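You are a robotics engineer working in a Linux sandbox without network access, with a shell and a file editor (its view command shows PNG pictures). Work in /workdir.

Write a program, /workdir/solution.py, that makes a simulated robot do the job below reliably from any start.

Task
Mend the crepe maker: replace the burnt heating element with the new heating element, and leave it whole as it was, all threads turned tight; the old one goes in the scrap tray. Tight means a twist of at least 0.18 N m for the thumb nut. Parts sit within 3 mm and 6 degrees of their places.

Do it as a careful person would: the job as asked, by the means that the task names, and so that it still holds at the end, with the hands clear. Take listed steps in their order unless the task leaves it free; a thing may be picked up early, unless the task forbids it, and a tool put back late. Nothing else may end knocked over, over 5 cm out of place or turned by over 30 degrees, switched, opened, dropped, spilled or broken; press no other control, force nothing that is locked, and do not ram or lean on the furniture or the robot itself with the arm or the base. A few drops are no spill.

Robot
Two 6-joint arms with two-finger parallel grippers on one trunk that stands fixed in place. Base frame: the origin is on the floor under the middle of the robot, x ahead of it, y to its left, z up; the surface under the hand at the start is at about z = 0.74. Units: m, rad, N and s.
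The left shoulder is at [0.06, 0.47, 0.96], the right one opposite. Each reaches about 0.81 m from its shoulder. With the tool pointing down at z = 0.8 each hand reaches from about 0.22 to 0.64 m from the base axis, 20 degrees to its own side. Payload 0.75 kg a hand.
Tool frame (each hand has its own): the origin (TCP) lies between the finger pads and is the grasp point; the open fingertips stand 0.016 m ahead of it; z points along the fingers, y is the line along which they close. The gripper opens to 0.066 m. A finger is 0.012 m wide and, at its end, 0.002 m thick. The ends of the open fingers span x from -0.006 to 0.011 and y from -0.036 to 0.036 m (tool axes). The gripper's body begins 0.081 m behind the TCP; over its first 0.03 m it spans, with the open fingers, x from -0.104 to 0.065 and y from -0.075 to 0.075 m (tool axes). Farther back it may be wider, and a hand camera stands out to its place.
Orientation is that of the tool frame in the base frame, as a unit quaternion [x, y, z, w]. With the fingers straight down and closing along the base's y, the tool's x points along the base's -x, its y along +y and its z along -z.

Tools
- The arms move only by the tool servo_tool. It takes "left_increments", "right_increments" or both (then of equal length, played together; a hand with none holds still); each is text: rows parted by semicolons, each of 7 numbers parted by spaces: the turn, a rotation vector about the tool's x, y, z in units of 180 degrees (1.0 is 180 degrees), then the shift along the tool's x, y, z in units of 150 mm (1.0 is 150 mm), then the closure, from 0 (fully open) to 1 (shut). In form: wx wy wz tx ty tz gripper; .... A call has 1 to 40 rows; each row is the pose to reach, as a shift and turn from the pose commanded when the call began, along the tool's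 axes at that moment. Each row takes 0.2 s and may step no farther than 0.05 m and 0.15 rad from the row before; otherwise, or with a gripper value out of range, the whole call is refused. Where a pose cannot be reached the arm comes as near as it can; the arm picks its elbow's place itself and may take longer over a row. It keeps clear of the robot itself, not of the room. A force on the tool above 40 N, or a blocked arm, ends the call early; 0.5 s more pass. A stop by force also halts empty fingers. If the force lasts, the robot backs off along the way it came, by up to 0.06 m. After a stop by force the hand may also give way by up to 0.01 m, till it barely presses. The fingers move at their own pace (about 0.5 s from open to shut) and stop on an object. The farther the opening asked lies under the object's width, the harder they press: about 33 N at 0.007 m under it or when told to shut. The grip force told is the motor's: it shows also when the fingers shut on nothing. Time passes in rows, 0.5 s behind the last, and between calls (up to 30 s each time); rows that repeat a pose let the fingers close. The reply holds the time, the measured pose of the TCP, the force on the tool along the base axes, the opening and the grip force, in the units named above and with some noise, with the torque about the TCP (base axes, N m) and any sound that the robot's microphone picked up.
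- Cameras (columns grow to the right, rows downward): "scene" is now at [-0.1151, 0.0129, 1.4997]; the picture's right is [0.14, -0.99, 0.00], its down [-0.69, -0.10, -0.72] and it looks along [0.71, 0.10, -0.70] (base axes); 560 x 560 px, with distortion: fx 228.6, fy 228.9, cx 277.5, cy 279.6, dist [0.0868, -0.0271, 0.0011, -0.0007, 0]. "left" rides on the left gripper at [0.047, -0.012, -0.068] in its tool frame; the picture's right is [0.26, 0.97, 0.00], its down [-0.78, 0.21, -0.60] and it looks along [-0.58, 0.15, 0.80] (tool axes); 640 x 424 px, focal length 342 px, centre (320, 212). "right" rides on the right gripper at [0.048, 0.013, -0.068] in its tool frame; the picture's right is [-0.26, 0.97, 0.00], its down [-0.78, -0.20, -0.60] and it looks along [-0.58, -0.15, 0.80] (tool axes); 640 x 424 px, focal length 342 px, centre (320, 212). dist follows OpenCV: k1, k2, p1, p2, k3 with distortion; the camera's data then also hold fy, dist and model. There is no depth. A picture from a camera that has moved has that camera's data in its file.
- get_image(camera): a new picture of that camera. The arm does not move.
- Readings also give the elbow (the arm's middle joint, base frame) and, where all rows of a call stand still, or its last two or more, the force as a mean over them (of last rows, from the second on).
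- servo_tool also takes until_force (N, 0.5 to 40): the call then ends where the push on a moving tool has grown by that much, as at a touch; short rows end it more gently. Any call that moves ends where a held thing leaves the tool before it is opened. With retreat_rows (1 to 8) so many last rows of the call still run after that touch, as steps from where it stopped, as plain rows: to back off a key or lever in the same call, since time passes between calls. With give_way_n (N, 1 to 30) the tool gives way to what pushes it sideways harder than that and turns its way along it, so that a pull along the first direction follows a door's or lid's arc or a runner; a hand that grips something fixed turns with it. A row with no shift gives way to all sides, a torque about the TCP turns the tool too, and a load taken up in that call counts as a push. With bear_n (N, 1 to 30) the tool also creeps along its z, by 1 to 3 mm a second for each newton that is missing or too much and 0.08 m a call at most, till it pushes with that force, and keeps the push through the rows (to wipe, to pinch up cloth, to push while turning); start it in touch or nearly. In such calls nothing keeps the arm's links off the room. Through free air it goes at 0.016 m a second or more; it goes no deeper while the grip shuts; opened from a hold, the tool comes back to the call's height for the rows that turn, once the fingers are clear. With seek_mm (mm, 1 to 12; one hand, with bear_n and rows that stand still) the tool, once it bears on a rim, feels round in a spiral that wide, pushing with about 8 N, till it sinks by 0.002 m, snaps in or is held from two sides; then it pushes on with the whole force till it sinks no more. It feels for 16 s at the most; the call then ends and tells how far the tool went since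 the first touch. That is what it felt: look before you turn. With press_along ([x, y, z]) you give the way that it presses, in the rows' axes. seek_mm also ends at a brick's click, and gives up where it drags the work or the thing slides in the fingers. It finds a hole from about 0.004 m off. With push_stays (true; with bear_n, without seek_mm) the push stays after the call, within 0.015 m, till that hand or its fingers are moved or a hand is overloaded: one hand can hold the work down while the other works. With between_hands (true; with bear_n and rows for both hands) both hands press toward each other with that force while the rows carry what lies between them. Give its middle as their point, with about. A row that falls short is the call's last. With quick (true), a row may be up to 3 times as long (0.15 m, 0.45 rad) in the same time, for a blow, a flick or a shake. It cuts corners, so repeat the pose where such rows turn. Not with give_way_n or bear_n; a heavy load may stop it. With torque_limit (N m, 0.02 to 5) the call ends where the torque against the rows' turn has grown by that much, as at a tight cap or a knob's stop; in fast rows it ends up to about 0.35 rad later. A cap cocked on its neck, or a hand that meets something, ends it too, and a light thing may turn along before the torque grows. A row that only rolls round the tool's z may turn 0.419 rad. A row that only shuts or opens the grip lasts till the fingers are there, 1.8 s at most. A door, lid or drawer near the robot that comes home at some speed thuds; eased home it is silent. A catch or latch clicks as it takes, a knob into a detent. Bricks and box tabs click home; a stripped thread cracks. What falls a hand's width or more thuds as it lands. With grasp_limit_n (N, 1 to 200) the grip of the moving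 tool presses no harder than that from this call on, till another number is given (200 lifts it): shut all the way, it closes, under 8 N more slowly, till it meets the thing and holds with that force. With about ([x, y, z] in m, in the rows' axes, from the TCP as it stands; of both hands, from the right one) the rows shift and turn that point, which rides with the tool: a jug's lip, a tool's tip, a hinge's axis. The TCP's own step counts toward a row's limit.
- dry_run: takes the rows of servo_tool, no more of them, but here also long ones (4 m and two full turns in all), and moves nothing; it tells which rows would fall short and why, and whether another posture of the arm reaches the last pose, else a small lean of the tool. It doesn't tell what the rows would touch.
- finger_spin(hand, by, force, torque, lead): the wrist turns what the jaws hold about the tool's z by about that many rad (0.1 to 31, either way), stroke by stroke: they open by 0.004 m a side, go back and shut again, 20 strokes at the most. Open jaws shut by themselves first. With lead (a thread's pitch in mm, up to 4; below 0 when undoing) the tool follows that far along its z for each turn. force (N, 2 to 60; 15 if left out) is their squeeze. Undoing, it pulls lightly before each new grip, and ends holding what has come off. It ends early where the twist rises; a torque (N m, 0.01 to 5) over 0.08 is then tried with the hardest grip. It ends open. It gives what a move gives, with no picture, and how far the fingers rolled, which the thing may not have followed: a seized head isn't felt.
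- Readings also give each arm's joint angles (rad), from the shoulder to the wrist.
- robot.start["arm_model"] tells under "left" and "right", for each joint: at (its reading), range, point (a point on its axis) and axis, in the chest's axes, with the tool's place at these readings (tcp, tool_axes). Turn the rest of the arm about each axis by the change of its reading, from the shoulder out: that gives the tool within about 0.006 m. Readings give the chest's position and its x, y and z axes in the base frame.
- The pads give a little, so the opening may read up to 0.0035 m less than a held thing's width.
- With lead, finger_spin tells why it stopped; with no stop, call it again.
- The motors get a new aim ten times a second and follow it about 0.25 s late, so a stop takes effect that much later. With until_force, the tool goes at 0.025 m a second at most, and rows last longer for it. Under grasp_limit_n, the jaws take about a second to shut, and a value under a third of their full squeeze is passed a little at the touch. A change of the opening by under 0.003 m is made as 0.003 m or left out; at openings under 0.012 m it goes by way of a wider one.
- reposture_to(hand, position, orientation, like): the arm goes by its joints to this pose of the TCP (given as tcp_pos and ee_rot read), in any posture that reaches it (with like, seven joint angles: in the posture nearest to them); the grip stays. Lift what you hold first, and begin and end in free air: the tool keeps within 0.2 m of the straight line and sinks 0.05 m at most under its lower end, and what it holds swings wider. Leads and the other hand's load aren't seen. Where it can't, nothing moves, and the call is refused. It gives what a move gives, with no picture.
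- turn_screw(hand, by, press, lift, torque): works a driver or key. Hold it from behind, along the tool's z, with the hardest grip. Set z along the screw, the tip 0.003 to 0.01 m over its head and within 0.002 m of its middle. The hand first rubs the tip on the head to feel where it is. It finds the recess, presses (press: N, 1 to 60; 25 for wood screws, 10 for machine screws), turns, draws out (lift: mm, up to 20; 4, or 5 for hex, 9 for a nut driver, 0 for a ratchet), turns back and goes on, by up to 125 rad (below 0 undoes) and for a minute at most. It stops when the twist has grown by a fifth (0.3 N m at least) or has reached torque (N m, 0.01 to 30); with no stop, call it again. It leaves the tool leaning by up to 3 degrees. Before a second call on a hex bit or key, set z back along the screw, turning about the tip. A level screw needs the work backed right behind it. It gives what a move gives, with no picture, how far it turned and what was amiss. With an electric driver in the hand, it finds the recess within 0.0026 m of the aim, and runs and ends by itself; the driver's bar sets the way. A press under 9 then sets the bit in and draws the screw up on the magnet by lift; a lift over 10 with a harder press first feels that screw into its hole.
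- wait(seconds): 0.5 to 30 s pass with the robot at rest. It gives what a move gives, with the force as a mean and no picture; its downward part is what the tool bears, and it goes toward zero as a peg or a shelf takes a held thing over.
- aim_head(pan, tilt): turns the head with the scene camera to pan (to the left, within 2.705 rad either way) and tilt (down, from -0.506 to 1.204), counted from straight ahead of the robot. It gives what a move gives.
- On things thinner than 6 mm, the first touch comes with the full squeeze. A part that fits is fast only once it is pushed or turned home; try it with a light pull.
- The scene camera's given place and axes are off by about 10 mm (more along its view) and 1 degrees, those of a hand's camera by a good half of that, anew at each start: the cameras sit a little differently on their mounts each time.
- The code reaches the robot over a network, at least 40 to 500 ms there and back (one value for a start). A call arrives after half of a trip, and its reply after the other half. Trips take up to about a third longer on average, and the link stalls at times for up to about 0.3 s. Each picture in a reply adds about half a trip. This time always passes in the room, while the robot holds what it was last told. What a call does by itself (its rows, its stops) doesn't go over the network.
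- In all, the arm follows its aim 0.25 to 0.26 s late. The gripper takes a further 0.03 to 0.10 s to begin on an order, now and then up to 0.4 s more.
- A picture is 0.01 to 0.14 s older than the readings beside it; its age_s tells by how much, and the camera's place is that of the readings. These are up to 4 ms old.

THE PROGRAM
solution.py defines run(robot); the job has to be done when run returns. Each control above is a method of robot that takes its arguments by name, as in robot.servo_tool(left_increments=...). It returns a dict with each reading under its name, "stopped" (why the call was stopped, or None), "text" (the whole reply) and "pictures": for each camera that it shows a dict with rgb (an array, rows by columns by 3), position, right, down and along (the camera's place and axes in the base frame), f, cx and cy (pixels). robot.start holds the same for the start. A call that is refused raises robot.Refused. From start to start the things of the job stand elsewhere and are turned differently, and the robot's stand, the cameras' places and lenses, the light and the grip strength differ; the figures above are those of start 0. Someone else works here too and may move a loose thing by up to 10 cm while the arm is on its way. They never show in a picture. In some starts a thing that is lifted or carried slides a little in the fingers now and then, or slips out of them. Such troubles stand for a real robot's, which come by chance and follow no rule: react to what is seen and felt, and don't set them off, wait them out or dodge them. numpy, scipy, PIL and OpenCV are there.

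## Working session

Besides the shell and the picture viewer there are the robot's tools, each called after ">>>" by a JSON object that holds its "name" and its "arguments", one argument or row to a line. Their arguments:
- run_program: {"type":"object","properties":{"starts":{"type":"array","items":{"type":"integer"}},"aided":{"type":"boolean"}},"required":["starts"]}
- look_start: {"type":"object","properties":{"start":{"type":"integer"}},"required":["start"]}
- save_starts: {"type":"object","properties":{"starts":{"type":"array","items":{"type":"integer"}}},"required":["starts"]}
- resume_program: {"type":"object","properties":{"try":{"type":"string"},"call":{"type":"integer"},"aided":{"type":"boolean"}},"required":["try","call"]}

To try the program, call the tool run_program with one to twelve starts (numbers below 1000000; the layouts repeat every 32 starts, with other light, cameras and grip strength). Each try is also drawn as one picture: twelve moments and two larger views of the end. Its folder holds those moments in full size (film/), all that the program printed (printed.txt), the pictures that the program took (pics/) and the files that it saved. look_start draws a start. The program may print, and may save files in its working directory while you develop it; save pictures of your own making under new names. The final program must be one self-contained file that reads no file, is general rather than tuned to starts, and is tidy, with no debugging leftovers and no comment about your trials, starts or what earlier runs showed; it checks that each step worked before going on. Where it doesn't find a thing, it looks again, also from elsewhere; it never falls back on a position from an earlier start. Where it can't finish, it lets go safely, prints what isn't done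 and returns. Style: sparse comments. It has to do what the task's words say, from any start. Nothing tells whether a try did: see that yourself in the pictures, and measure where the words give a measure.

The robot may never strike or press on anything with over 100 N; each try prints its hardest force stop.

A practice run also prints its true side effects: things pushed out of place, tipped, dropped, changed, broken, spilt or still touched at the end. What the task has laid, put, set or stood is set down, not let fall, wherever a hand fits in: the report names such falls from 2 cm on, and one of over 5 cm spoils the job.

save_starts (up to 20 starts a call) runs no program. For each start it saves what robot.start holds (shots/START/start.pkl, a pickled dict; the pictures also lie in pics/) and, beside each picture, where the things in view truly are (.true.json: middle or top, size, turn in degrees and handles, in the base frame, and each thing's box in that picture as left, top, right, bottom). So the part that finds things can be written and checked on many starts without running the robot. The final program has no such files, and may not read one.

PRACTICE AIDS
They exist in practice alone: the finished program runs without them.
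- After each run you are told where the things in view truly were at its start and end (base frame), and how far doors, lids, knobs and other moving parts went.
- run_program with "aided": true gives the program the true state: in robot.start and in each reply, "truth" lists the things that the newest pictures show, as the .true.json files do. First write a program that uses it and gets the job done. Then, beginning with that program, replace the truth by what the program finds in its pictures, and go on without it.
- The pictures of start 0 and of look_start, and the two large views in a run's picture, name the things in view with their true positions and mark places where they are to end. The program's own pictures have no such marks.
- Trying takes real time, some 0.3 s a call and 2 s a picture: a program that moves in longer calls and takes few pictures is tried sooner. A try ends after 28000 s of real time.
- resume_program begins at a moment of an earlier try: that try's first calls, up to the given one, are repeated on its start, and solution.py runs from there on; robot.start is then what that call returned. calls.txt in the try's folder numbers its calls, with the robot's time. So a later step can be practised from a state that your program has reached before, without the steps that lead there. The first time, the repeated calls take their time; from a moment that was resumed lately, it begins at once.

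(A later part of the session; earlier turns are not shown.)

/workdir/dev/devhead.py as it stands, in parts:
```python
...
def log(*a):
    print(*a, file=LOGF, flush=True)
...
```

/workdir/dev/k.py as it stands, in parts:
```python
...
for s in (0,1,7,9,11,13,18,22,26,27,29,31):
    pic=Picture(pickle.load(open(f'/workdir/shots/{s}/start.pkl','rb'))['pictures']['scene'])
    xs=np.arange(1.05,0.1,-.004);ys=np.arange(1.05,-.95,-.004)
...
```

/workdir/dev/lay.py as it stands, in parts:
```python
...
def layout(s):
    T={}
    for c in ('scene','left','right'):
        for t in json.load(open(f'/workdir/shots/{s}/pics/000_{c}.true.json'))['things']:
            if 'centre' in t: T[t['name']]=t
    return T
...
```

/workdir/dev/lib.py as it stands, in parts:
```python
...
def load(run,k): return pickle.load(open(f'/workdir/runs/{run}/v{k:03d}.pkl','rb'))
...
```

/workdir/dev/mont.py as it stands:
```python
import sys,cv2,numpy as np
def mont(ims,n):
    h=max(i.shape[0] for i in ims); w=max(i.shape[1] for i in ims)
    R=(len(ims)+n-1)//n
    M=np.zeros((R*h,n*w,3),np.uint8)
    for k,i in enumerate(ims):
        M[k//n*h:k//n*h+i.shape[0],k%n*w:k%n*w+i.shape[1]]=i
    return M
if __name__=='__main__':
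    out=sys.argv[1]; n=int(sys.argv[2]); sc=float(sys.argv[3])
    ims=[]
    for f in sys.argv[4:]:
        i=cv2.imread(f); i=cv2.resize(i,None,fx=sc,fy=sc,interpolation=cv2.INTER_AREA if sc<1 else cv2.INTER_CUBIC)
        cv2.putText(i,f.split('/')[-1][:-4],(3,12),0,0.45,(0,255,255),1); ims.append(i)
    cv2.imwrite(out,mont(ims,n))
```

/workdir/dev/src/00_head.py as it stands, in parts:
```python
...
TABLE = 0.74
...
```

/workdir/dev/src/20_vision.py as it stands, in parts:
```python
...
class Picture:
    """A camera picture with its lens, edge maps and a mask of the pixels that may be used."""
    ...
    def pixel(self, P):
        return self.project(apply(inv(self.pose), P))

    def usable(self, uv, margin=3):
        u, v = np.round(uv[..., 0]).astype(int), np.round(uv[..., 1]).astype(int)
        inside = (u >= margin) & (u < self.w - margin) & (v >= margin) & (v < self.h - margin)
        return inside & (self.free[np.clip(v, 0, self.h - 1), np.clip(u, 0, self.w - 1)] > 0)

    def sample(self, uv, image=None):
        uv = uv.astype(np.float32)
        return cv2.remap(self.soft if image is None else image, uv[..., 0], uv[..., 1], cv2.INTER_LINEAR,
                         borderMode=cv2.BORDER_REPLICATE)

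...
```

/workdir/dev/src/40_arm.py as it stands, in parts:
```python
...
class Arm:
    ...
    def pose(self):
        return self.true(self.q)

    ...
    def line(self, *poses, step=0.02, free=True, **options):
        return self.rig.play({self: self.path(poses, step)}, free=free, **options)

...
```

```bash
cd /workdir/dev; cat lib.py sim.py lay.py vm.py inner.py ba.py; tail -60 e.py; ls ../runs; ls ../runs/011_start14 | head -30; cat ../shots/0/pics/000_scene.true.json | head -80
```

```text
import glob, pickle, json, sys, os, time
sys.path.insert(0,'/workdir/dev')
from mont import mont
for _f in sorted(glob.glob('/workdir/dev/src/*.py')): exec(compile(open(_f).read(),_f,'exec'))
np.set_printoptions(precision=4, suppress=True, linewidth=200)
def load(run,k): return pickle.load(open(f'/workdir/runs/{run}/v{k:03d}.pkl','rb'))
def draw(pic,items,sc=1.5,label='',crop=None):
    im=(255*(pic.rgb[...,::-1]/255.)**0.7).astype(np.uint8)
    im=cv2.resize(im,None,fx=sc,fy=sc,interpolation=cv2.INTER_CUBIC)
    for it in items:
        shape,T,col=it[:3]
        uv=outline(pic,shape,T,it[3] if len(it)>3 else ())[2]
        for u in uv: cv2.circle(im,tuple(np.round(((u+.5)*sc-.5)*16).astype(int)),10,col,-1,cv2.LINE_AA,4)
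    if crop is not None: im=im[int(crop[1]*sc):int(crop[3]*sc),int(crop[0]*sc):int(crop[2]*sc)].copy()
    cv2.putText(im,label,(3,14),0,0.5,(0,255,255),1)
    return im
def tool_of(d,h): return tf(d['last'][h+'_tcp_pos'],Rotation.from_quat(d['last'][h+'_ee_rot']).as_rotvec())
def handpic(run,k,mask=True):
    d=load(run,k); pic=Picture(d['pic']); h=d['cam']; s=SIDE[h]; e=d['error']
    q=inverse(s,pic.told@inv(MOUNT[h])); pic.tool=forward(s,q+e[:6]); pic.pose=pic.tool@tf(e[6:9],e[9:])@d['mount']
    if mask: mask_fingers(pic,d['mount'],d['last'][h+'_opening'])
    pic.d=d
    return pic
def npics(run): return len(glob.glob(f'/workdir/runs/{run}/v*.pkl'))
def state(run,n): return pickle.load(open(f'/workdir/runs/{run}/state_{n}.pkl','rb'))
def moves(run):
    out=[]
    with open(f'/workdir/runs/{run}/moves.pkl','rb') as f:
        try:
            while True: out.append(pickle.load(f))
        except EOFError: return out
"""Kinematic stand-in: runs solution.py against an ideal robot to catch programming errors."""
import sys,os,pickle,json,numpy as np,types
from scipy.spatial.transform import Rotation as Rot
start=int(sys.argv[1]); os.makedirs(f'/tmp/sim_start{start}',exist_ok=True); os.chdir(f'/tmp/sim_start{start}')
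for f in os.listdir('.'): os.remove(f)
S=types.ModuleType('s'); exec(compile(open('/workdir/solution.py').read(),'solution.py','exec'),S.__dict__)
sys.path.insert(0,'/workdir/dev'); from lay import layout
class Refused(Exception): pass
class Robot:
    Refused=Refused
    def __init__(s):
        s.start=pickle.load(open(f'/workdir/shots/{start}/start.pkl','rb')); s.start['truth']=list(layout(start).values())
        s.T={h:S.tf(s.start[h+'_tcp_pos'],Rot.from_quat(s.start[h+'_ee_rot']).as_rotvec()) for h in S.SIDE}; s.op={h:.066 for h in S.SIDE}; s.t=0
    def reply(s,**k):
        r=dict(s.start); r.update(text='',stopped=None,clock=s.t,**k)
        for h in S.SIDE:
            r[h+'_tcp_pos']=list(s.T[h][:3,3]); r[h+'_ee_rot']=list(Rot.from_matrix(s.T[h][:3,:3]).as_quat()); r[h+'_opening']=s.op[h]
            r[h+'_joint angles']=list(np.insert(S.inverse(S.SIDE[h],s.T[h]),2,0))
        return r
    def servo_tool(s,**k):
        n=0
        for h in S.SIDE:
            if h+'_increments' not in k: continue
            rows=[np.array(r.split(),float) for r in k[h+'_increments'].split(';')]; A=s.T[h]; B=A; n=len(rows); q0=S.inverse(S.SIDE[h],A)
            assert n<=40
            for r in rows:
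                C=A@S.tf(r[3:6]*.15,r[:3]*np.pi); d=S.twist(S.inv(B)@C); B=C; q=S.inverse(S.SIDE[h],C)
                assert S.norm(d[:3])<=.05 and (S.norm(d[3:])<=.15 or (S.norm(d[3:5])<.003 and abs(d[5])<.419)),(h,d)
                assert np.all(q>S.LOW-.1) and np.all(q<S.HIGH+.1) and np.abs(q-q0).max()<.6,(h,q,q0); q0=q
            s.T[h]=B; s.op[h]=max(.0265,.066*(1-r[6]))
        s.t+=.2*n+.7
        return s.reply()
    def get_image(s,camera):
        p=dict(s.start['pictures'][camera])
        if camera in S.SIDE:
            C=s.T[camera]@S.MOUNT[camera]; p.update(position=C[:3,3],right=C[:3,0],down=C[:3,1],along=C[:3,2])
        return s.reply(pictures={camera:p})
    def wait(s,seconds): s.t+=seconds; return s.reply()
    def aim_head(s,**k): return s.reply()
S.find=lambda pic,shape,T,*a,**k:S.Fit(S.inv(pic.pose)@T,np.eye(6)*1e6,1.,100.)
S.Arm.find_mount=lambda s:True
S.say=S.log
r=Robot(); S.run(r); print(start,'ok',round(r.t),'s',S.NCALL)
import json,numpy as np,cv2,pickle
def layout(s):
    T={}
    for c in ('scene','left','right'):
        for t in json.load(open(f'/workdir/shots/{s}/pics/000_{c}.true.json'))['things']:
            if 'centre' in t: T[t['name']]=t
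    return T
if __name__=='__main__':
    ims=[]
    for s in range(32):
        T=layout(s); im=np.full((200,380,3),255,np.uint8)
        P=lambda p:(int(190-p[1]*260),int(235-p[0]*260))
        for sd in (1,-1): cv2.circle(im,P((.06,.47*sd)),int(.58*260),(200,200,200),1)
        cv2.line(im,P((.25,1)),P((.25,-1)),(0,120,200),1)
        for n,col in (('crepe maker housing',(0,0,0)),('crepe plate',(120,120,120)),('heating element',(255,0,0)),('scrap tray',(0,0,255)),('leaflet',(0,160,0))):
            if n not in T: continue
            t=T[n]; a=np.radians(t['yaw']); R=np.array([[np.cos(a),-np.sin(a)],[np.sin(a),np.cos(a)]])
            c=np.array([(-1,-1),(1,-1),(1,1),(-1,1)])*np.array(t['size'][:2])/2@R.T+t['centre'][:2]
            cv2.polylines(im,[np.array([P(p) for p in c])],True,col,1)
        cv2.putText(im,str(s),(3,14),0,.5,(0,0,0),1); cv2.rectangle(im,(0,0),(379,199),(0,0,0)); ims.append(im)
    cv2.imwrite('pics/a.png',np.vstack([np.hstack(ims[i:i+4]) for i in range(0,32,4)]))
import sys,pickle,cv2,numpy as np
sys.path.insert(0,'/workdir/dev'); from mont import mont
run=sys.argv[1]; n=int(sys.argv[2]); sc=float(sys.argv[3]); ims=[]
for k in sys.argv[4:]:
    d=pickle.load(open(f'/workdir/runs/{run}/v{int(k):03d}.pkl','rb'))
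    im=(255*(d['pic']['rgb'][...,::-1]/255.)**0.7).astype(np.uint8)
    im=cv2.resize(im,None,fx=sc,fy=sc,interpolation=cv2.INTER_AREA if sc<1 else cv2.INTER_CUBIC)
    cv2.putText(im,k,(3,14),0,0.5,(0,255,255),1); ims.append(im)
cv2.imwrite('/workdir/pics/a.png',mont(ims,n))
from ba import *
P=dict(hx=(147.1,2),hy=(117,2),hz=(61,2),hr=(0.01,.0001),postr=(12,.5),post1=(103.5,2),studr=(2.8,.5),stud1=(123,.5),wellr=(98,3),wellz=(60.5,.5),
 barx=(80,.3),bary=(10,.3),bar0=(74,3),bar1=(84,.5),pinx=(50,3),holer=(3.2,.5),pinr=(2,.5),pin1=(85,2),ringr=(72,1),tube=(4,.5),ringz=(70,1),
 bx=(20,2),by0=(-88,.5),by1=(-60,3),bz0=(66,2),bz1=(91,.5),sx=(22,2),sy0=(-90,2),sy1=(-58,3),sz1=(66,2),nut=(84,1),bossr=(7,2))
names=list(P);p0=np.array([v[0] for v in P.values()],float);psig=np.array([v[1] for v in P.values()],float)
def build(p,key=None):
    v=dict(zip(names,p));s=Shape()
    s.box((-v['hx'],-v['hy'],0),(v['hx'],v['hy'],v['hz']),r=v['hr'],foot=False)
    s.circle(0,0,v['wellz'],v['wellr'])
    for g in (-1,1):
        s.drum(130*g,0,v['postr'],v['hz'],v['post1']); s.drum(130*g,0,v['studr'],v['post1'],v['stud1'])
        s.circle(g*v['pinx'],0,v['bar1'],v['holer']); s.circle(g*v['pinx'],0,v['pin1'],v['pinr'])
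        s.circle(0,0,v['ringz'],v['ringr'],r=v['tube'],side=g)
    s.box((-v['barx'],-v['bary'],v['bar0']),(v['barx'],v['bary'],v['bar1']))
    s.box((-v['bx'],v['by0'],v['bz0']),(v['bx'],v['by1'],v['bz1']))
    s.box((-v['sx'],v['sy0'],v['hz']+1),(v['sx'],v['sy1'],v['sz1']))
    s.drum(0,0,v['bossr'],v['hz']+1,v['bar0'],top=False)
    add_nut(s,0,v['nut'])
    return s
data=[]
for s in (13,14,15):
    run=f'011_start{s}';M=state(run,'d')['rig']['anchor'];n=npics(run)
    for k in range(n-9,n+1):
        pic=handpic(run,k);data.append((pic,inv(pic.pose)@M))
p=p0.copy();sg=np.array([2*MM]*3+[.5*DEG]*3)
poses=[T for _,T in data]
p,sd,sh=ba([(d[0],i,0) for i,d in enumerate(data)],poses,[(T,sg) for _,T in data],build,p,p0,psig,reaches=(12,10,8,8,6,6,5,4,4,3,3,2,2))
print(' '.join(f'{n}={a:.2f}({b:.2f})' for n,a,b in zip(names,p,sd)),sh.round(2))
print(np.array([twist(inv(T)@Q) for (_,T),Q in zip(data,poses)]).std(0)*1e3)
S=build(p)
cv2.imwrite('/workdir/pics/a.png',mont([draw(data[i][0],[(S,poses[i],(0,255,0))],1.3,'%.2f'%sh[i]) for i in (14,16,17,19)],2))
from lib import *
def ba(views,poses,priors,build,p,p0,psig,reaches=(6,4,3,2,2),verbose=True):
    """views: list of (pic, pose index, key[, others]); build(p,key)->Shape; priors: list of (T0, sig6)"""
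    p=p.copy();n=len(p);m=len(poses)
    for reach in reaches:
        keys=list({v[2] for v in views})
        S={k:build(p,k) for k in keys}
        dS={k:[build(p+np.eye(n)[i]*1e-6,k) for i in range(n)] for k in keys}
        H=np.zeros((n+6*m,n+6*m));g=np.zeros(n+6*m);sh=[]
        for v in views:
            pic,j,k=v[:3];T=poses[j]
            rows,P,uv,normal,w=outline(pic,S[k],T,v[3] if len(v)>3 else ())
            if len(rows)<5: sh.append(0); continue
            off,st=pic.edges_near(uv,normal,reach);sc=max(reach/2.5,.7)
            vote=st/(1+(off/sc)**2)**2;b=vote.argmax(1);miss=off[np.arange(len(b)),b];vote=vote[np.arange(len(b)),b]*w
            C=apply(T,P);eye=inv(T)[:3,3]
            slope=np.c_[normal,-(normal*C[:,:2]).sum(1)/C[:,2]]*(pic.K[0,0]/C[:,2:])@T[:3,:3]
            Jp=np.array([((d.points(eye,rows)[0]-P)*slope).sum(1)/1e-6 if len(d.data)==len(S[k].data) else np.zeros(len(rows)) for d in dS[k]]).T
            J=np.c_[Jp,slope,np.cross(P,slope)];idx=np.r_[np.arange(n),n+6*j+np.arange(6)]
            H[np.ix_(idx,idx)]+=J.T@(J*vote[:,None]);g[idx]+=J.T@(vote*miss)
            sh.append(((st>.2)&(np.abs(off)<1.3)).any(1).mean())
        H[:n,:n]+=np.diag(1/psig**2);g[:n]-=(p-p0)/psig**2
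        for j,(T0,sg) in enumerate(priors):
            i=n+6*j+np.arange(6);W=np.diag(1/np.square(sg)) if np.ndim(sg)==1 else sg
            H[np.ix_(i,i)]+=W;g[i]-=W@twist(inv(T0)@poses[j])
        x=np.linalg.solve(H,g);p+=x[:n]
        for j in range(m): poses[j]=poses[j]@tf(x[n+6*j:n+6*j+3],x[n+6*j+3:n+6*j+6])
    sd=np.sqrt(np.diag(np.linalg.inv(H))[:n])
    return p,sd,np.array(sh)
    rig.play({L: [L.aim], R: [R.aim]})
    rig.play({a: a.path([a.pose @ up(-0.04), up(0.09) @ a.pose @ up(-0.04)]) for a in grips}, free=True)
    L.look(); R.look(); say(things(rig, 'plate', 'hous'))
def rethread(rig):
    L = rig.left; S = maker_shape((1,))
    p0 = apply(rig.anchor, (-0.13, 0, 0.109))
    say('off', unscrew(L, p0))
    dump_state(rig, 'b')
    held = apply(inv(L.pose), see_nut(L, apply(L.pose, ON_NUT)))
    rig.set_anchor(rig.anchor); see(L, S)
    for off in ((0, 0), (1.5, 0), (0, 3), (-4.5, 0), (0, 0)):
        stud = apply(rig.anchor, (-0.13, 0, 0.115)) + (off[0] * MM, off[1] * MM, 0)
        T = over_nut(L, stud, 2.85); T = tf(stud - apply(T, held)) @ T
        L.line(up(0.014) @ T); L.line(up(-0.003) @ T, step=0.004, free=False)
        n = see_nut(L, apply(L.pose, held)); held = apply(inv(L.pose), n)
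        say(off, np.round(apply(inv(rig.anchor), n) * 1e3, 1), L.read('force'), things(rig, 'nut')[:1])
        if off != (0, 0) or not hasattr(rig, 'again'):
            rig.again = 1; L.line(up(0.018) @ T); see(L, S)
    dump_state(rig, 'c')
    p = n
    for k in range(9):
        A = up(-0.002) @ axis_aim(L, p)
        ok = rig.play({L: [A] + rolled(A, 5.7, (0, 0, -0.001))}, torque_limit=0.25)
        say(k, ok, 'q6 %.2f' % L.q[5], L.read('wrist_torque'), L.read('force'), things(rig, 'nut')[:1])
        if not ok: break
        L.relax(); A = L.aim; L.grip = closure(0.04); rig.play({L: [A] + rolled(A, -5.7)})
        p = centre(L, p - (0, 0, 0.001), 2.85); L.fingers(0)
    dump_state(rig, 'd')
    for k in range(5):
        L.look(); say('q6 %.3f' % L.q[5], L.read('wrist_torque'), things(rig, 'nut', 'hous')[:2])
        rig.play({L: [L.aim @ rz(0.02)] * 2})
    L.relax(); L.fingers(0.045); L.line(up(0.03) @ L.pose); L.look(); say(things(rig, 'nut', 'hous'))

def run(robot):
    rig = Rig(robot); L, R = rig.left, rig.right
    setup(rig)
    home = rig.anchor
    if START in (8, 0): return rethread(rig)
    shift_maker(rig, BENCH)
    dump_state(rig, 'a', home=home)
    if START in (7, 24, 17): return shift_maker(rig, home)
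    for g, xy in ((-1, (0.34, 0.55)), (1, (0.34, 0.61))):
        L.line(up(0.02) @ L.pose)
        ok = unscrew(L, apply(rig.anchor, (g * 0.13, 0, 0.109))); say('off', ok)
        if not ok: return
        park_nut(L, xy)
    rig.set_anchor(rig.anchor)
    L.swing(L.view(apply(rig.anchor, (0, 0, .1)), .28, -.6)); see(L, maker_shape(()), wide=True)
    dump_state(rig, 'b', home=home)
    plate_off(rig)
    dump_state(rig, 'c', home=home)
    R.swing(down((0.36, -0.3, 1.0)))
    M = rig.anchor
    for p, d, yaw, pitch in (((0, 0, .08), .3, -.6, 0), ((0, 0, .08), .24, -1.7, -0.3), ((0, 0, .08), .24, 0.0, -0.3), ((0, 0, .08), .22, 1.3, 0), ((0, 0, .08), .22, 2.4, 0.), ((0, 0, .08), .22, -2.8, 0.),
                             ((0, -.08, .08), .16, -1.7, 0), ((0, -.08, .08), .16, -0.1, 0), ((0, -.08, .08), .16, 1.4, 0), ((0, 0, .09), .15, -0.1, 0)):
        try:
            L.swing(L.view(apply(M, p), d, yaw, pitch)); L.look()
        except Trouble: pass
    say(rig.truth)
    dump_state(rig, 'd', home=home)
002_start1
004_start0
005_start0
006_start0
006_start2
006_start20
006_start23
006_start3
006_start8
007_start0
008_start0
009_start0
010_start20
010_start8
011_start0
011_start13
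011_start14
011_start15
011_start17
011_start24
011_start7
011_start8
calls.txt
film
film.png
log.txt
moves.pkl
pics
printed.txt
solution.py
state_a.pkl
state_b.pkl
state_c.pkl
state_d.pkl
state_p.pkl
v001.pkl
v002.pkl
v003.pkl
v004.pkl
v005.pkl
v006.pkl
v007.pkl
v008.pkl
v009.pkl
v010.pkl
v011.pkl
v012.pkl
v013.pkl
v014.pkl
v015.pkl
v016.pkl
v017.pkl
{"time_s": 0.0, "things": [{"name": "crepe maker housing", "centre": [0.451, 0.2, 0.801], "size": [0.3, 0.24, 0.123], "yaw": -79.0, "tilt": 0, "foot_top_z": [0.74, 0.863], "box": [201, 280, 287, 338]}, {"name": "heating element", "centre": [0.361, -0.095, 0.752], "size": [0.152, 0.164, 0.025], "yaw": -8.0, "tilt": 0, "foot_top_z": [0.74, 0.765], "box": [298, 321, 346, 359]}, {"name": "crepe plate", "centre": [0.451, 0.2, 0.834], "size": [0.354, 0.219, 0.042], "yaw": -79.0, "tilt": 0, "foot_top_z": [0.813, 0.855], "box": [195, 272, 293, 323]}, {"name": "thumb nut", "centre": [0.427, 0.328, 0.858], "size": [0.028, 0.028, 0.018], "yaw": -79.0, "tilt": 0, "foot_top_z": [0.849, 0.867], "box": [205, 288, 213, 296]}, {"name": "thumb nut", "centre": [0.475, 0.072, 0.858], "size": [0.028, 0.028, 0.018], "yaw": -79.0, "tilt": 0, "foot_top_z": [0.849, 0.867], "box": [277, 286, 284, 293]}, {"name": "maker scrap", "top": [0.6, -0.17, 0.744], "size": [0.214, 0.209], "yaw": -90.0}, {"name": "leaflet", "centre": [0.74, 0.298, 0.873], "size": [0.42, 0.193, 0.265], "yaw": -88.0, "tilt": 0, "foot_top_z": [0.74, 1.005], "box": [191, 207, 286, 280]}, {"name": "scrap tray", "centre": [0.6, -0.17, 0.751], "size": [0.22, 0.215, 0.022], "yaw": -90.0, "tilt": 0, "foot_top_z": [0.74, 0.762], "box": [313, 272, 369, 316]}]}
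```

View /workdir/start0/pics/000_scene.png

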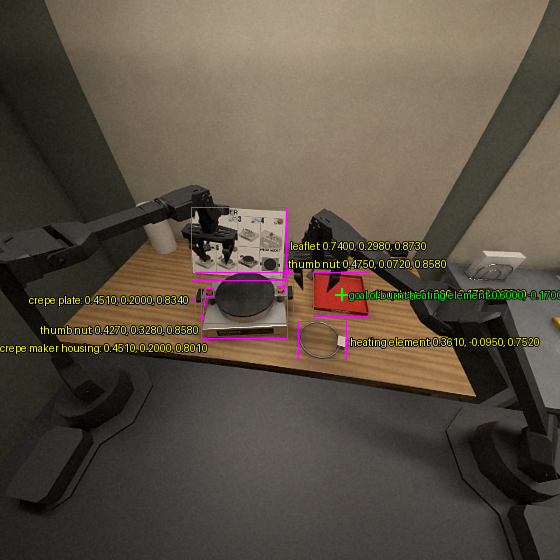

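```bash
cd /workdir/dev; n=$(ls ../runs/011_start14/v*.pkl | wc -l); echo $n; python3 vm.py 011_start14 3 0.9 $((n-8)) $((n-7)) $((n-6)) $((n-4)) $((n-3)) $((n-2)) $((n-1)) $n; cat ../runs/011_start14/printed.txt | tail -12 | cut -c1-900
```

```text
54
right [ 0.1 -1.3  0.4  0.1  0.  -0.1]
left [ 0.6  0.2  0.1  0.1 -0.2  0.1]
STATE p call 152
[[0.408, 0.271, 0.801, -100.0, 0], [0.406, 0.27, 0.842, -100.0, 2]] [2.7, 0.6, -12.6] [3.8, 7.9, -9.7] 0.0558 0.0558
up [1.2, -3.4, -10.2] [1.1, 3.9, -9.2] [array([-1.9, -2.4,  8.1,  1.4, -0.5, -0.3]), array([13.3,  3.9, 14.2, -0.6,  1.9,  0.7])]
[[0.407, 0.271, 0.801, -100.0, 0], [0.404, 0.269, 0.891, -99.0, 2]]
down [0.5, -1.2, -2.1] [-0.4, 0.7, -2.0] [array([ 3.5, -2.2,  9.7, -0.1,  1.7,  0.2]), array([-1.5,  4. ,  4.8, -0.2, -1.2,  0.1])]
[-3.8, 4.5, 17.1] [-9.8, -3.0, 13.7]
[[0.407, 0.271, 0.801, -100.0, 0], [0.36, -0.159, 0.761, -82.0, 0]]
STATE c call 166
[{'name': 'crepe maker housing', 'centre': [0.407, 0.271, 0.801], 'size': [0.3, 0.24, 0.123], 'yaw': -100.0, 'tilt': 0, 'foot_top_z': [0.74, 0.863]}, {'name': 'heating element', 'centre': [0.368, -0.388, 0.752], 'size': [0.152, 0.164, 0.025], 'yaw': -85.0, 'tilt': 0, 'foot_top_z': [0.74, 0.765]}, {'name': 'clamp bar', 'centre': [0.407, 0.271, 0.819], 'size': [0.16, 0.02, 0.01], 'yaw': -100.0, 'tilt': 0, 'foot_top_z': [0.814, 0.824]}, {'name': 'crepe plate', 'centre': [0.36, -0.159, 0.761], 'size': [0.354, 0.219, 0.042], 'yaw': -82.0, 'tilt': 0, 'foot_top_z': [0.74, 0.782]}, {'name': 'thumb nut', 'centre': [0.407, 0.271, 0.833], 'size': [0.028, 0.028, 0.018], 'yaw': -100.0, 'tilt': 0, 'foot_top_z': [0.824, 0.842]}, {'name': 'thumb nut', 'centre': [0.332, 0.548, 0.749], 'size': [0.028, 0.028, 0.018], 'yaw': -123.0, 'tilt': 0, 'foot_top_z': [0.74, 0.758]}, {'name': 'thumb nut',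 'centre': [0
STATE d call 188
```

View /workdir/pics/a.png

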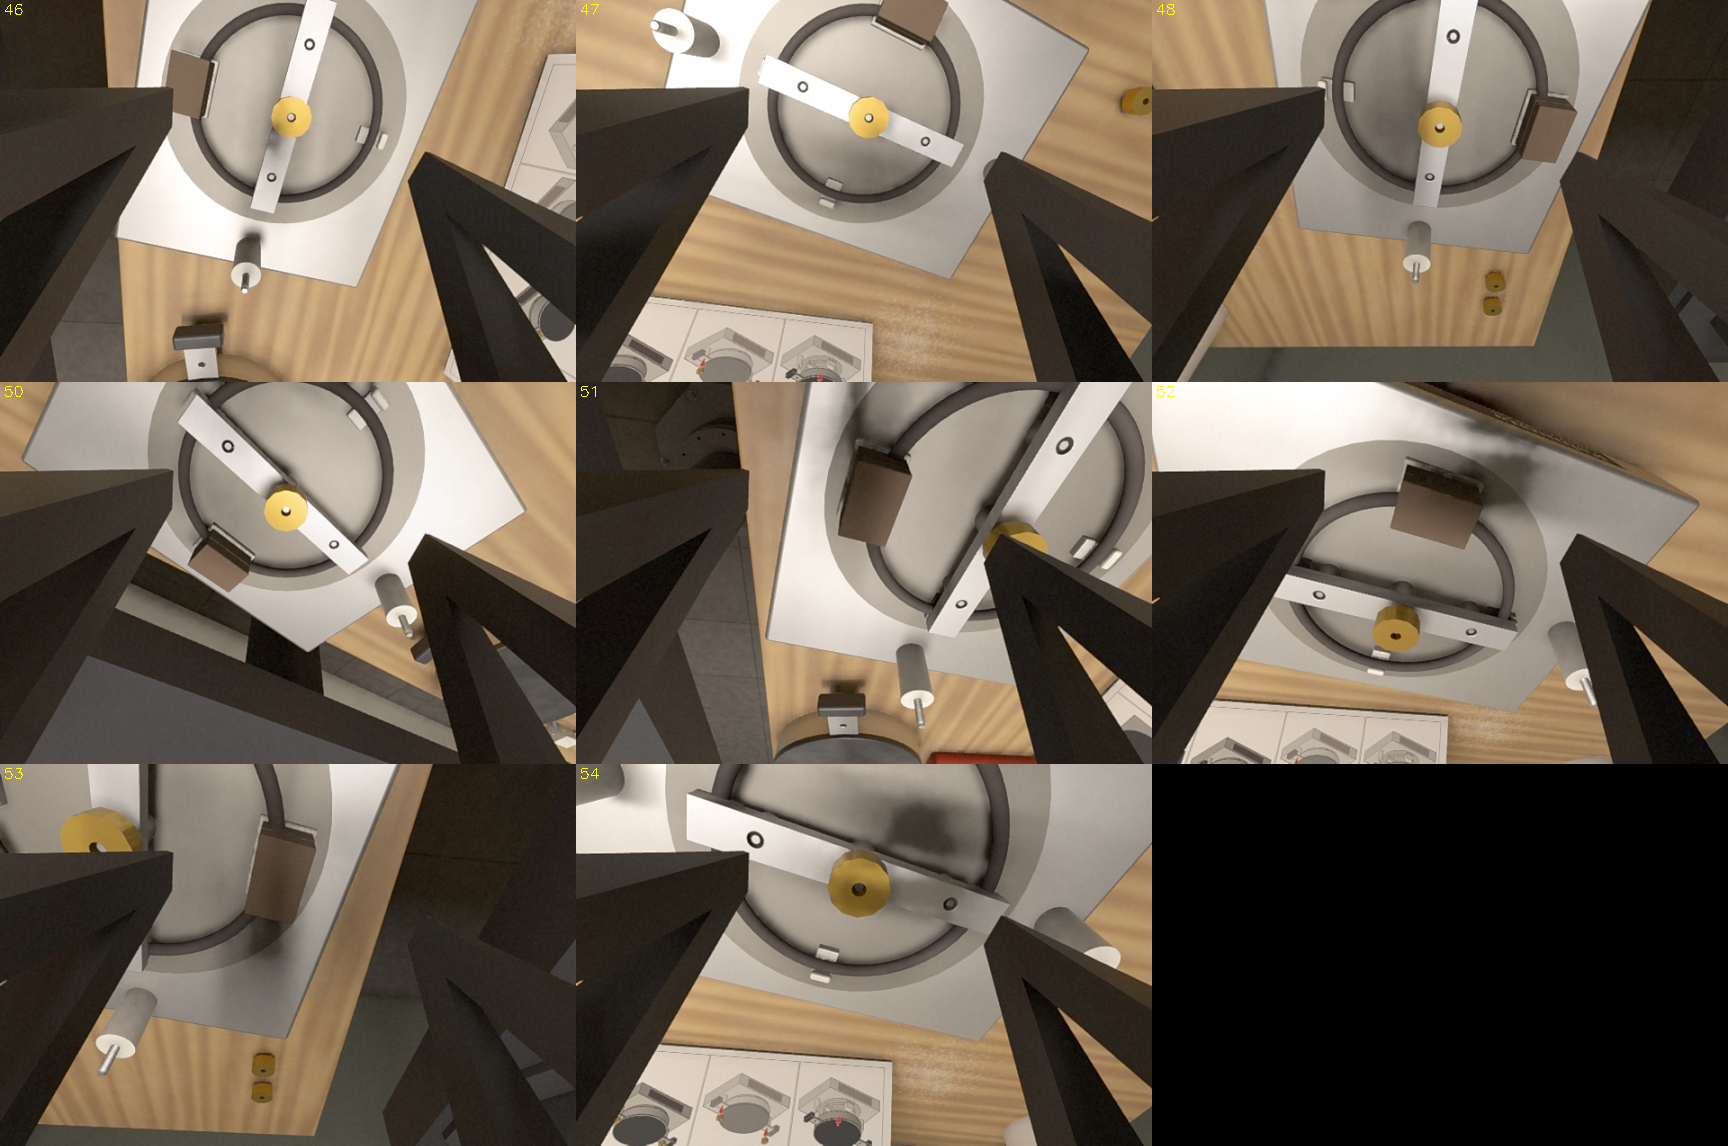

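```bash
cd /workdir/dev; cat tab.py; cat > tab2.py <<'E'
from lib import *
from lay import layout
def top_view(pic,z=TABLE,cell=0.004):
    x,y=np.meshgrid(np.arange(1.1,0.1,-cell),np.arange(1.0,-1.0,-cell),indexing='ij')
    uv=pic.pixel(np.dstack([x,y,0*x+z]))
    return x,y,pic.sample(uv,pic.rgb),pic.usable(uv)
ims=[]
for s in range(32):
    st=pickle.load(open(f'/workdir/shots/{s}/start.pkl','rb')); pic=Picture(st['pictures']['scene'])
    x,y,im,ok=top_view(pic)
    f=cv2.GaussianBlur(im.astype(np.float32),(0,0),1)+3
    warm=np.log(f[...,0]/f[...,2]); gr=np.log(f[...,0]/f[...,1])
    T=layout(s); 
    im=(255*(im[...,::-1]/255.)**0.7).astype(np.uint8)
    for g in np.arange(.2,1.0,.1): cv2.line(im,(0,int((1.1-g)/.004)),(8,int((1.1-g)/.004)),(0,255,255))
    for g in np.arange(-.9,1.0,.1): cv2.line(im,(int((1-g)/.004),240),(int((1-g)/.004),250),(0,255,255))
    cv2.putText(im,str(s),(10,14),0,.5,(0,255,255)); ims.append(im)
    h=T['crepe maker housing']; 
    print(s,h['centre'][:2],h['yaw'],[ (T[n]['centre'][:2],T[n]['yaw']) if n in T else None for n in('heating element','scrap tray','leaflet')],np.round(pic.pose[:3,3],2), [k for k in T if k not in('crepe maker housing','heating element','scrap tray','leaflet','thumb nut','crepe plate')])
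cv2.imwrite('/workdir/pics/a.png',mont(ims,4))
E
python3 tab2.py
```

```text
import json,pickle,glob,os
for s in range(32):
    if not os.path.exists(f'shots/{s}'): continue
    T={}
    for c in ('scene','left','right'):
        for t in json.load(open(f'shots/{s}/pics/000_{c}.true.json'))['things']:
            k=t['name']+str(t.get('centre',t.get('top')))
            T[k]=t
    d=pickle.load(open(f'shots/{s}/start.pkl','rb'))
    print(s,'L',d['left_tcp_pos'],'R',d['right_tcp_pos'],'cam',d['pictures']['scene']['position'], d['head pan, tilt'], d['arm_model']['left']['point'][1], d['chest position'])
    for t in T.values():
        if t['name'] in('maker scrap',): continue
        print('    ',t['name'],t.get('centre',t.get('top')),t['size'],t['yaw'])
0 [0.451, 0.2] -79.0 [([0.361, -0.095], -8.0), ([0.6, -0.17], -90.0), ([0.74, 0.298], -88.0)] [-0.12  0.01  1.5 ] []
1 [0.485, 0.096] -74.0 [([0.423, -0.226], -4.0), None, None] [-0.12 -0.    1.5 ] []
2 [0.465, 0.277] -125.0 [([0.345, -0.206], 129.0), ([0.6, -0.17], -90.0), None] [-0.12  0.01  1.49] []
3 [0.476, 0.076] -87.0 [([0.35, -0.211], -178.0), None, None] [-0.13 -0.    1.48] []
4 [0.491, 0.162] -121.0 [([0.37, -0.231], -165.0), None, None] [-0.13  0.01  1.48] []
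5 [0.464, 0.188] -131.0 [([0.339, -0.25], 156.0), ([0.6, -0.17], -90.0), None] [-0.12  0.01  1.49] []
6 [0.5, 0.137] -82.0 [([0.417, -0.407], -151.0), ([0.65, -0.27], -90.0), None] [-0.12 -0.01  1.49] []
7 [0.566, 0.249] -53.0 [([0.472, -0.197], 164.0), None, None] [-0.12  0.01  1.49] []
8 [0.454, 0.227] -82.0 [([0.341, -0.048], -84.0), ([0.6, -0.27], -90.0), None] [-0.13  0.01  1.48] []
9 [0.494, 0.075] -101.0 [([0.363, -0.225], 68.0), ([0.6, -0.32], -90.0), None] [-0.12 -0.01  1.5 ] []
10 [0.48, 0.059] -94.0 [([0.343, -0.233], -27.0), ([0.6, -0.32], -90.0), ([0.753, 0.105], -93.0)] [-0.12 -0.01  1.5 ] []
11 [0.561, 0.291] -102.0 [([0.42, -0.027], -69.0), None, None] [-0.13  0.01  1.49] []
12 [0.438, 0.115] -99.0 [([0.343, -0.243], 121.0), None, ([0.706, 0.01], -90.0)] [-0.12  0.    1.5 ] []
13 [0.427, 0.055] -71.0 [([0.367, -0.446], 107.0), None, None] [-0.13 -0.01  1.48] []
14 [0.469, 0.214] -83.0 [([0.368, -0.388], -85.0), ([0.6, -0.27], -90.0), None] [-0.12 -0.    1.49] []
15 [0.531, 0.15] -96.0 [([0.384, -0.398], -68.0), None, None] [-0.13 -0.01  1.48] []
16 [0.496, 0.118] -105.0 [([0.423, -0.258], 68.0), None, None] [-0.12 -0.01  1.5 ] []
17 [0.51, 0.134] -50.0 [([0.411, -0.187], -51.0), None, None] [-0.13  0.    1.48] []
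18 [0.478, 0.224] -57.0 [([0.46, -0.382], 84.0), ([0.479, -0.107], -3.0), None] [-0.11  0.    1.5 ] []
19 [0.466, 0.19] -62.0 [([0.366, -0.191], 68.0), ([0.6, -0.22], -90.0), None] [-0.12  0.02  1.49] []
20 [0.423, 0.142] -94.0 [([0.37, -0.317], -73.0), ([0.6, -0.27], -90.0), None] [-0.13 -0.    1.48] []
21 [0.54, 0.158] -67.0 [([0.443, -0.2], 78.0), None, None] [-0.12  0.    1.49] []
22 [0.473, 0.13] -87.0 [([0.332, -0.141], 169.0), None, ([0.717, 0.142], -89.0)] [-0.12  0.01  1.49] []
23 [0.421, 0.274] -96.0 [([0.342, -0.189], 34.0), ([0.6, -0.17], -90.0), ([0.757, 0.245], -92.0)] [-0.11  0.01  1.5 ] []
24 [0.51, 0.249] -143.0 [([0.379, -0.1], -69.0), None, None] [-0.12  0.01  1.49] []
25 [0.453, 0.203] -119.0 [([0.362, -0.319], 52.0), ([0.6, -0.27], -90.0), None] [-0.13 -0.    1.48] []
26 [0.499, 0.112] -74.0 [([0.38, -0.169], 3.0), None, None] [-0.12 -0.    1.49] []
27 [0.455, 0.15] -74.0 [([0.358, -0.363], -123.0), ([0.6, -0.27], -90.0), None] [-0.11 -0.    1.5 ] []
28 [0.487, 0.236] -76.0 [([0.341, -0.221], 168.0), ([0.6, -0.17], -90.0), None] [-0.13  0.01  1.48] []
29 [0.46, 0.209] -127.0 [([0.366, -0.131], -151.0), ([0.6, -0.22], -90.0), None] [-0.12  0.02  1.49] []
30 [0.437, 0.224] -111.0 [([0.373, -0.128], -82.0), ([0.6, -0.22], -90.0), None] [-0.13  0.02  1.48] []
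31 [0.555, 0.282] -120.0 [([0.429, -0.101], -173.0), None, None] [-0.12  0.02  1.49] []
```

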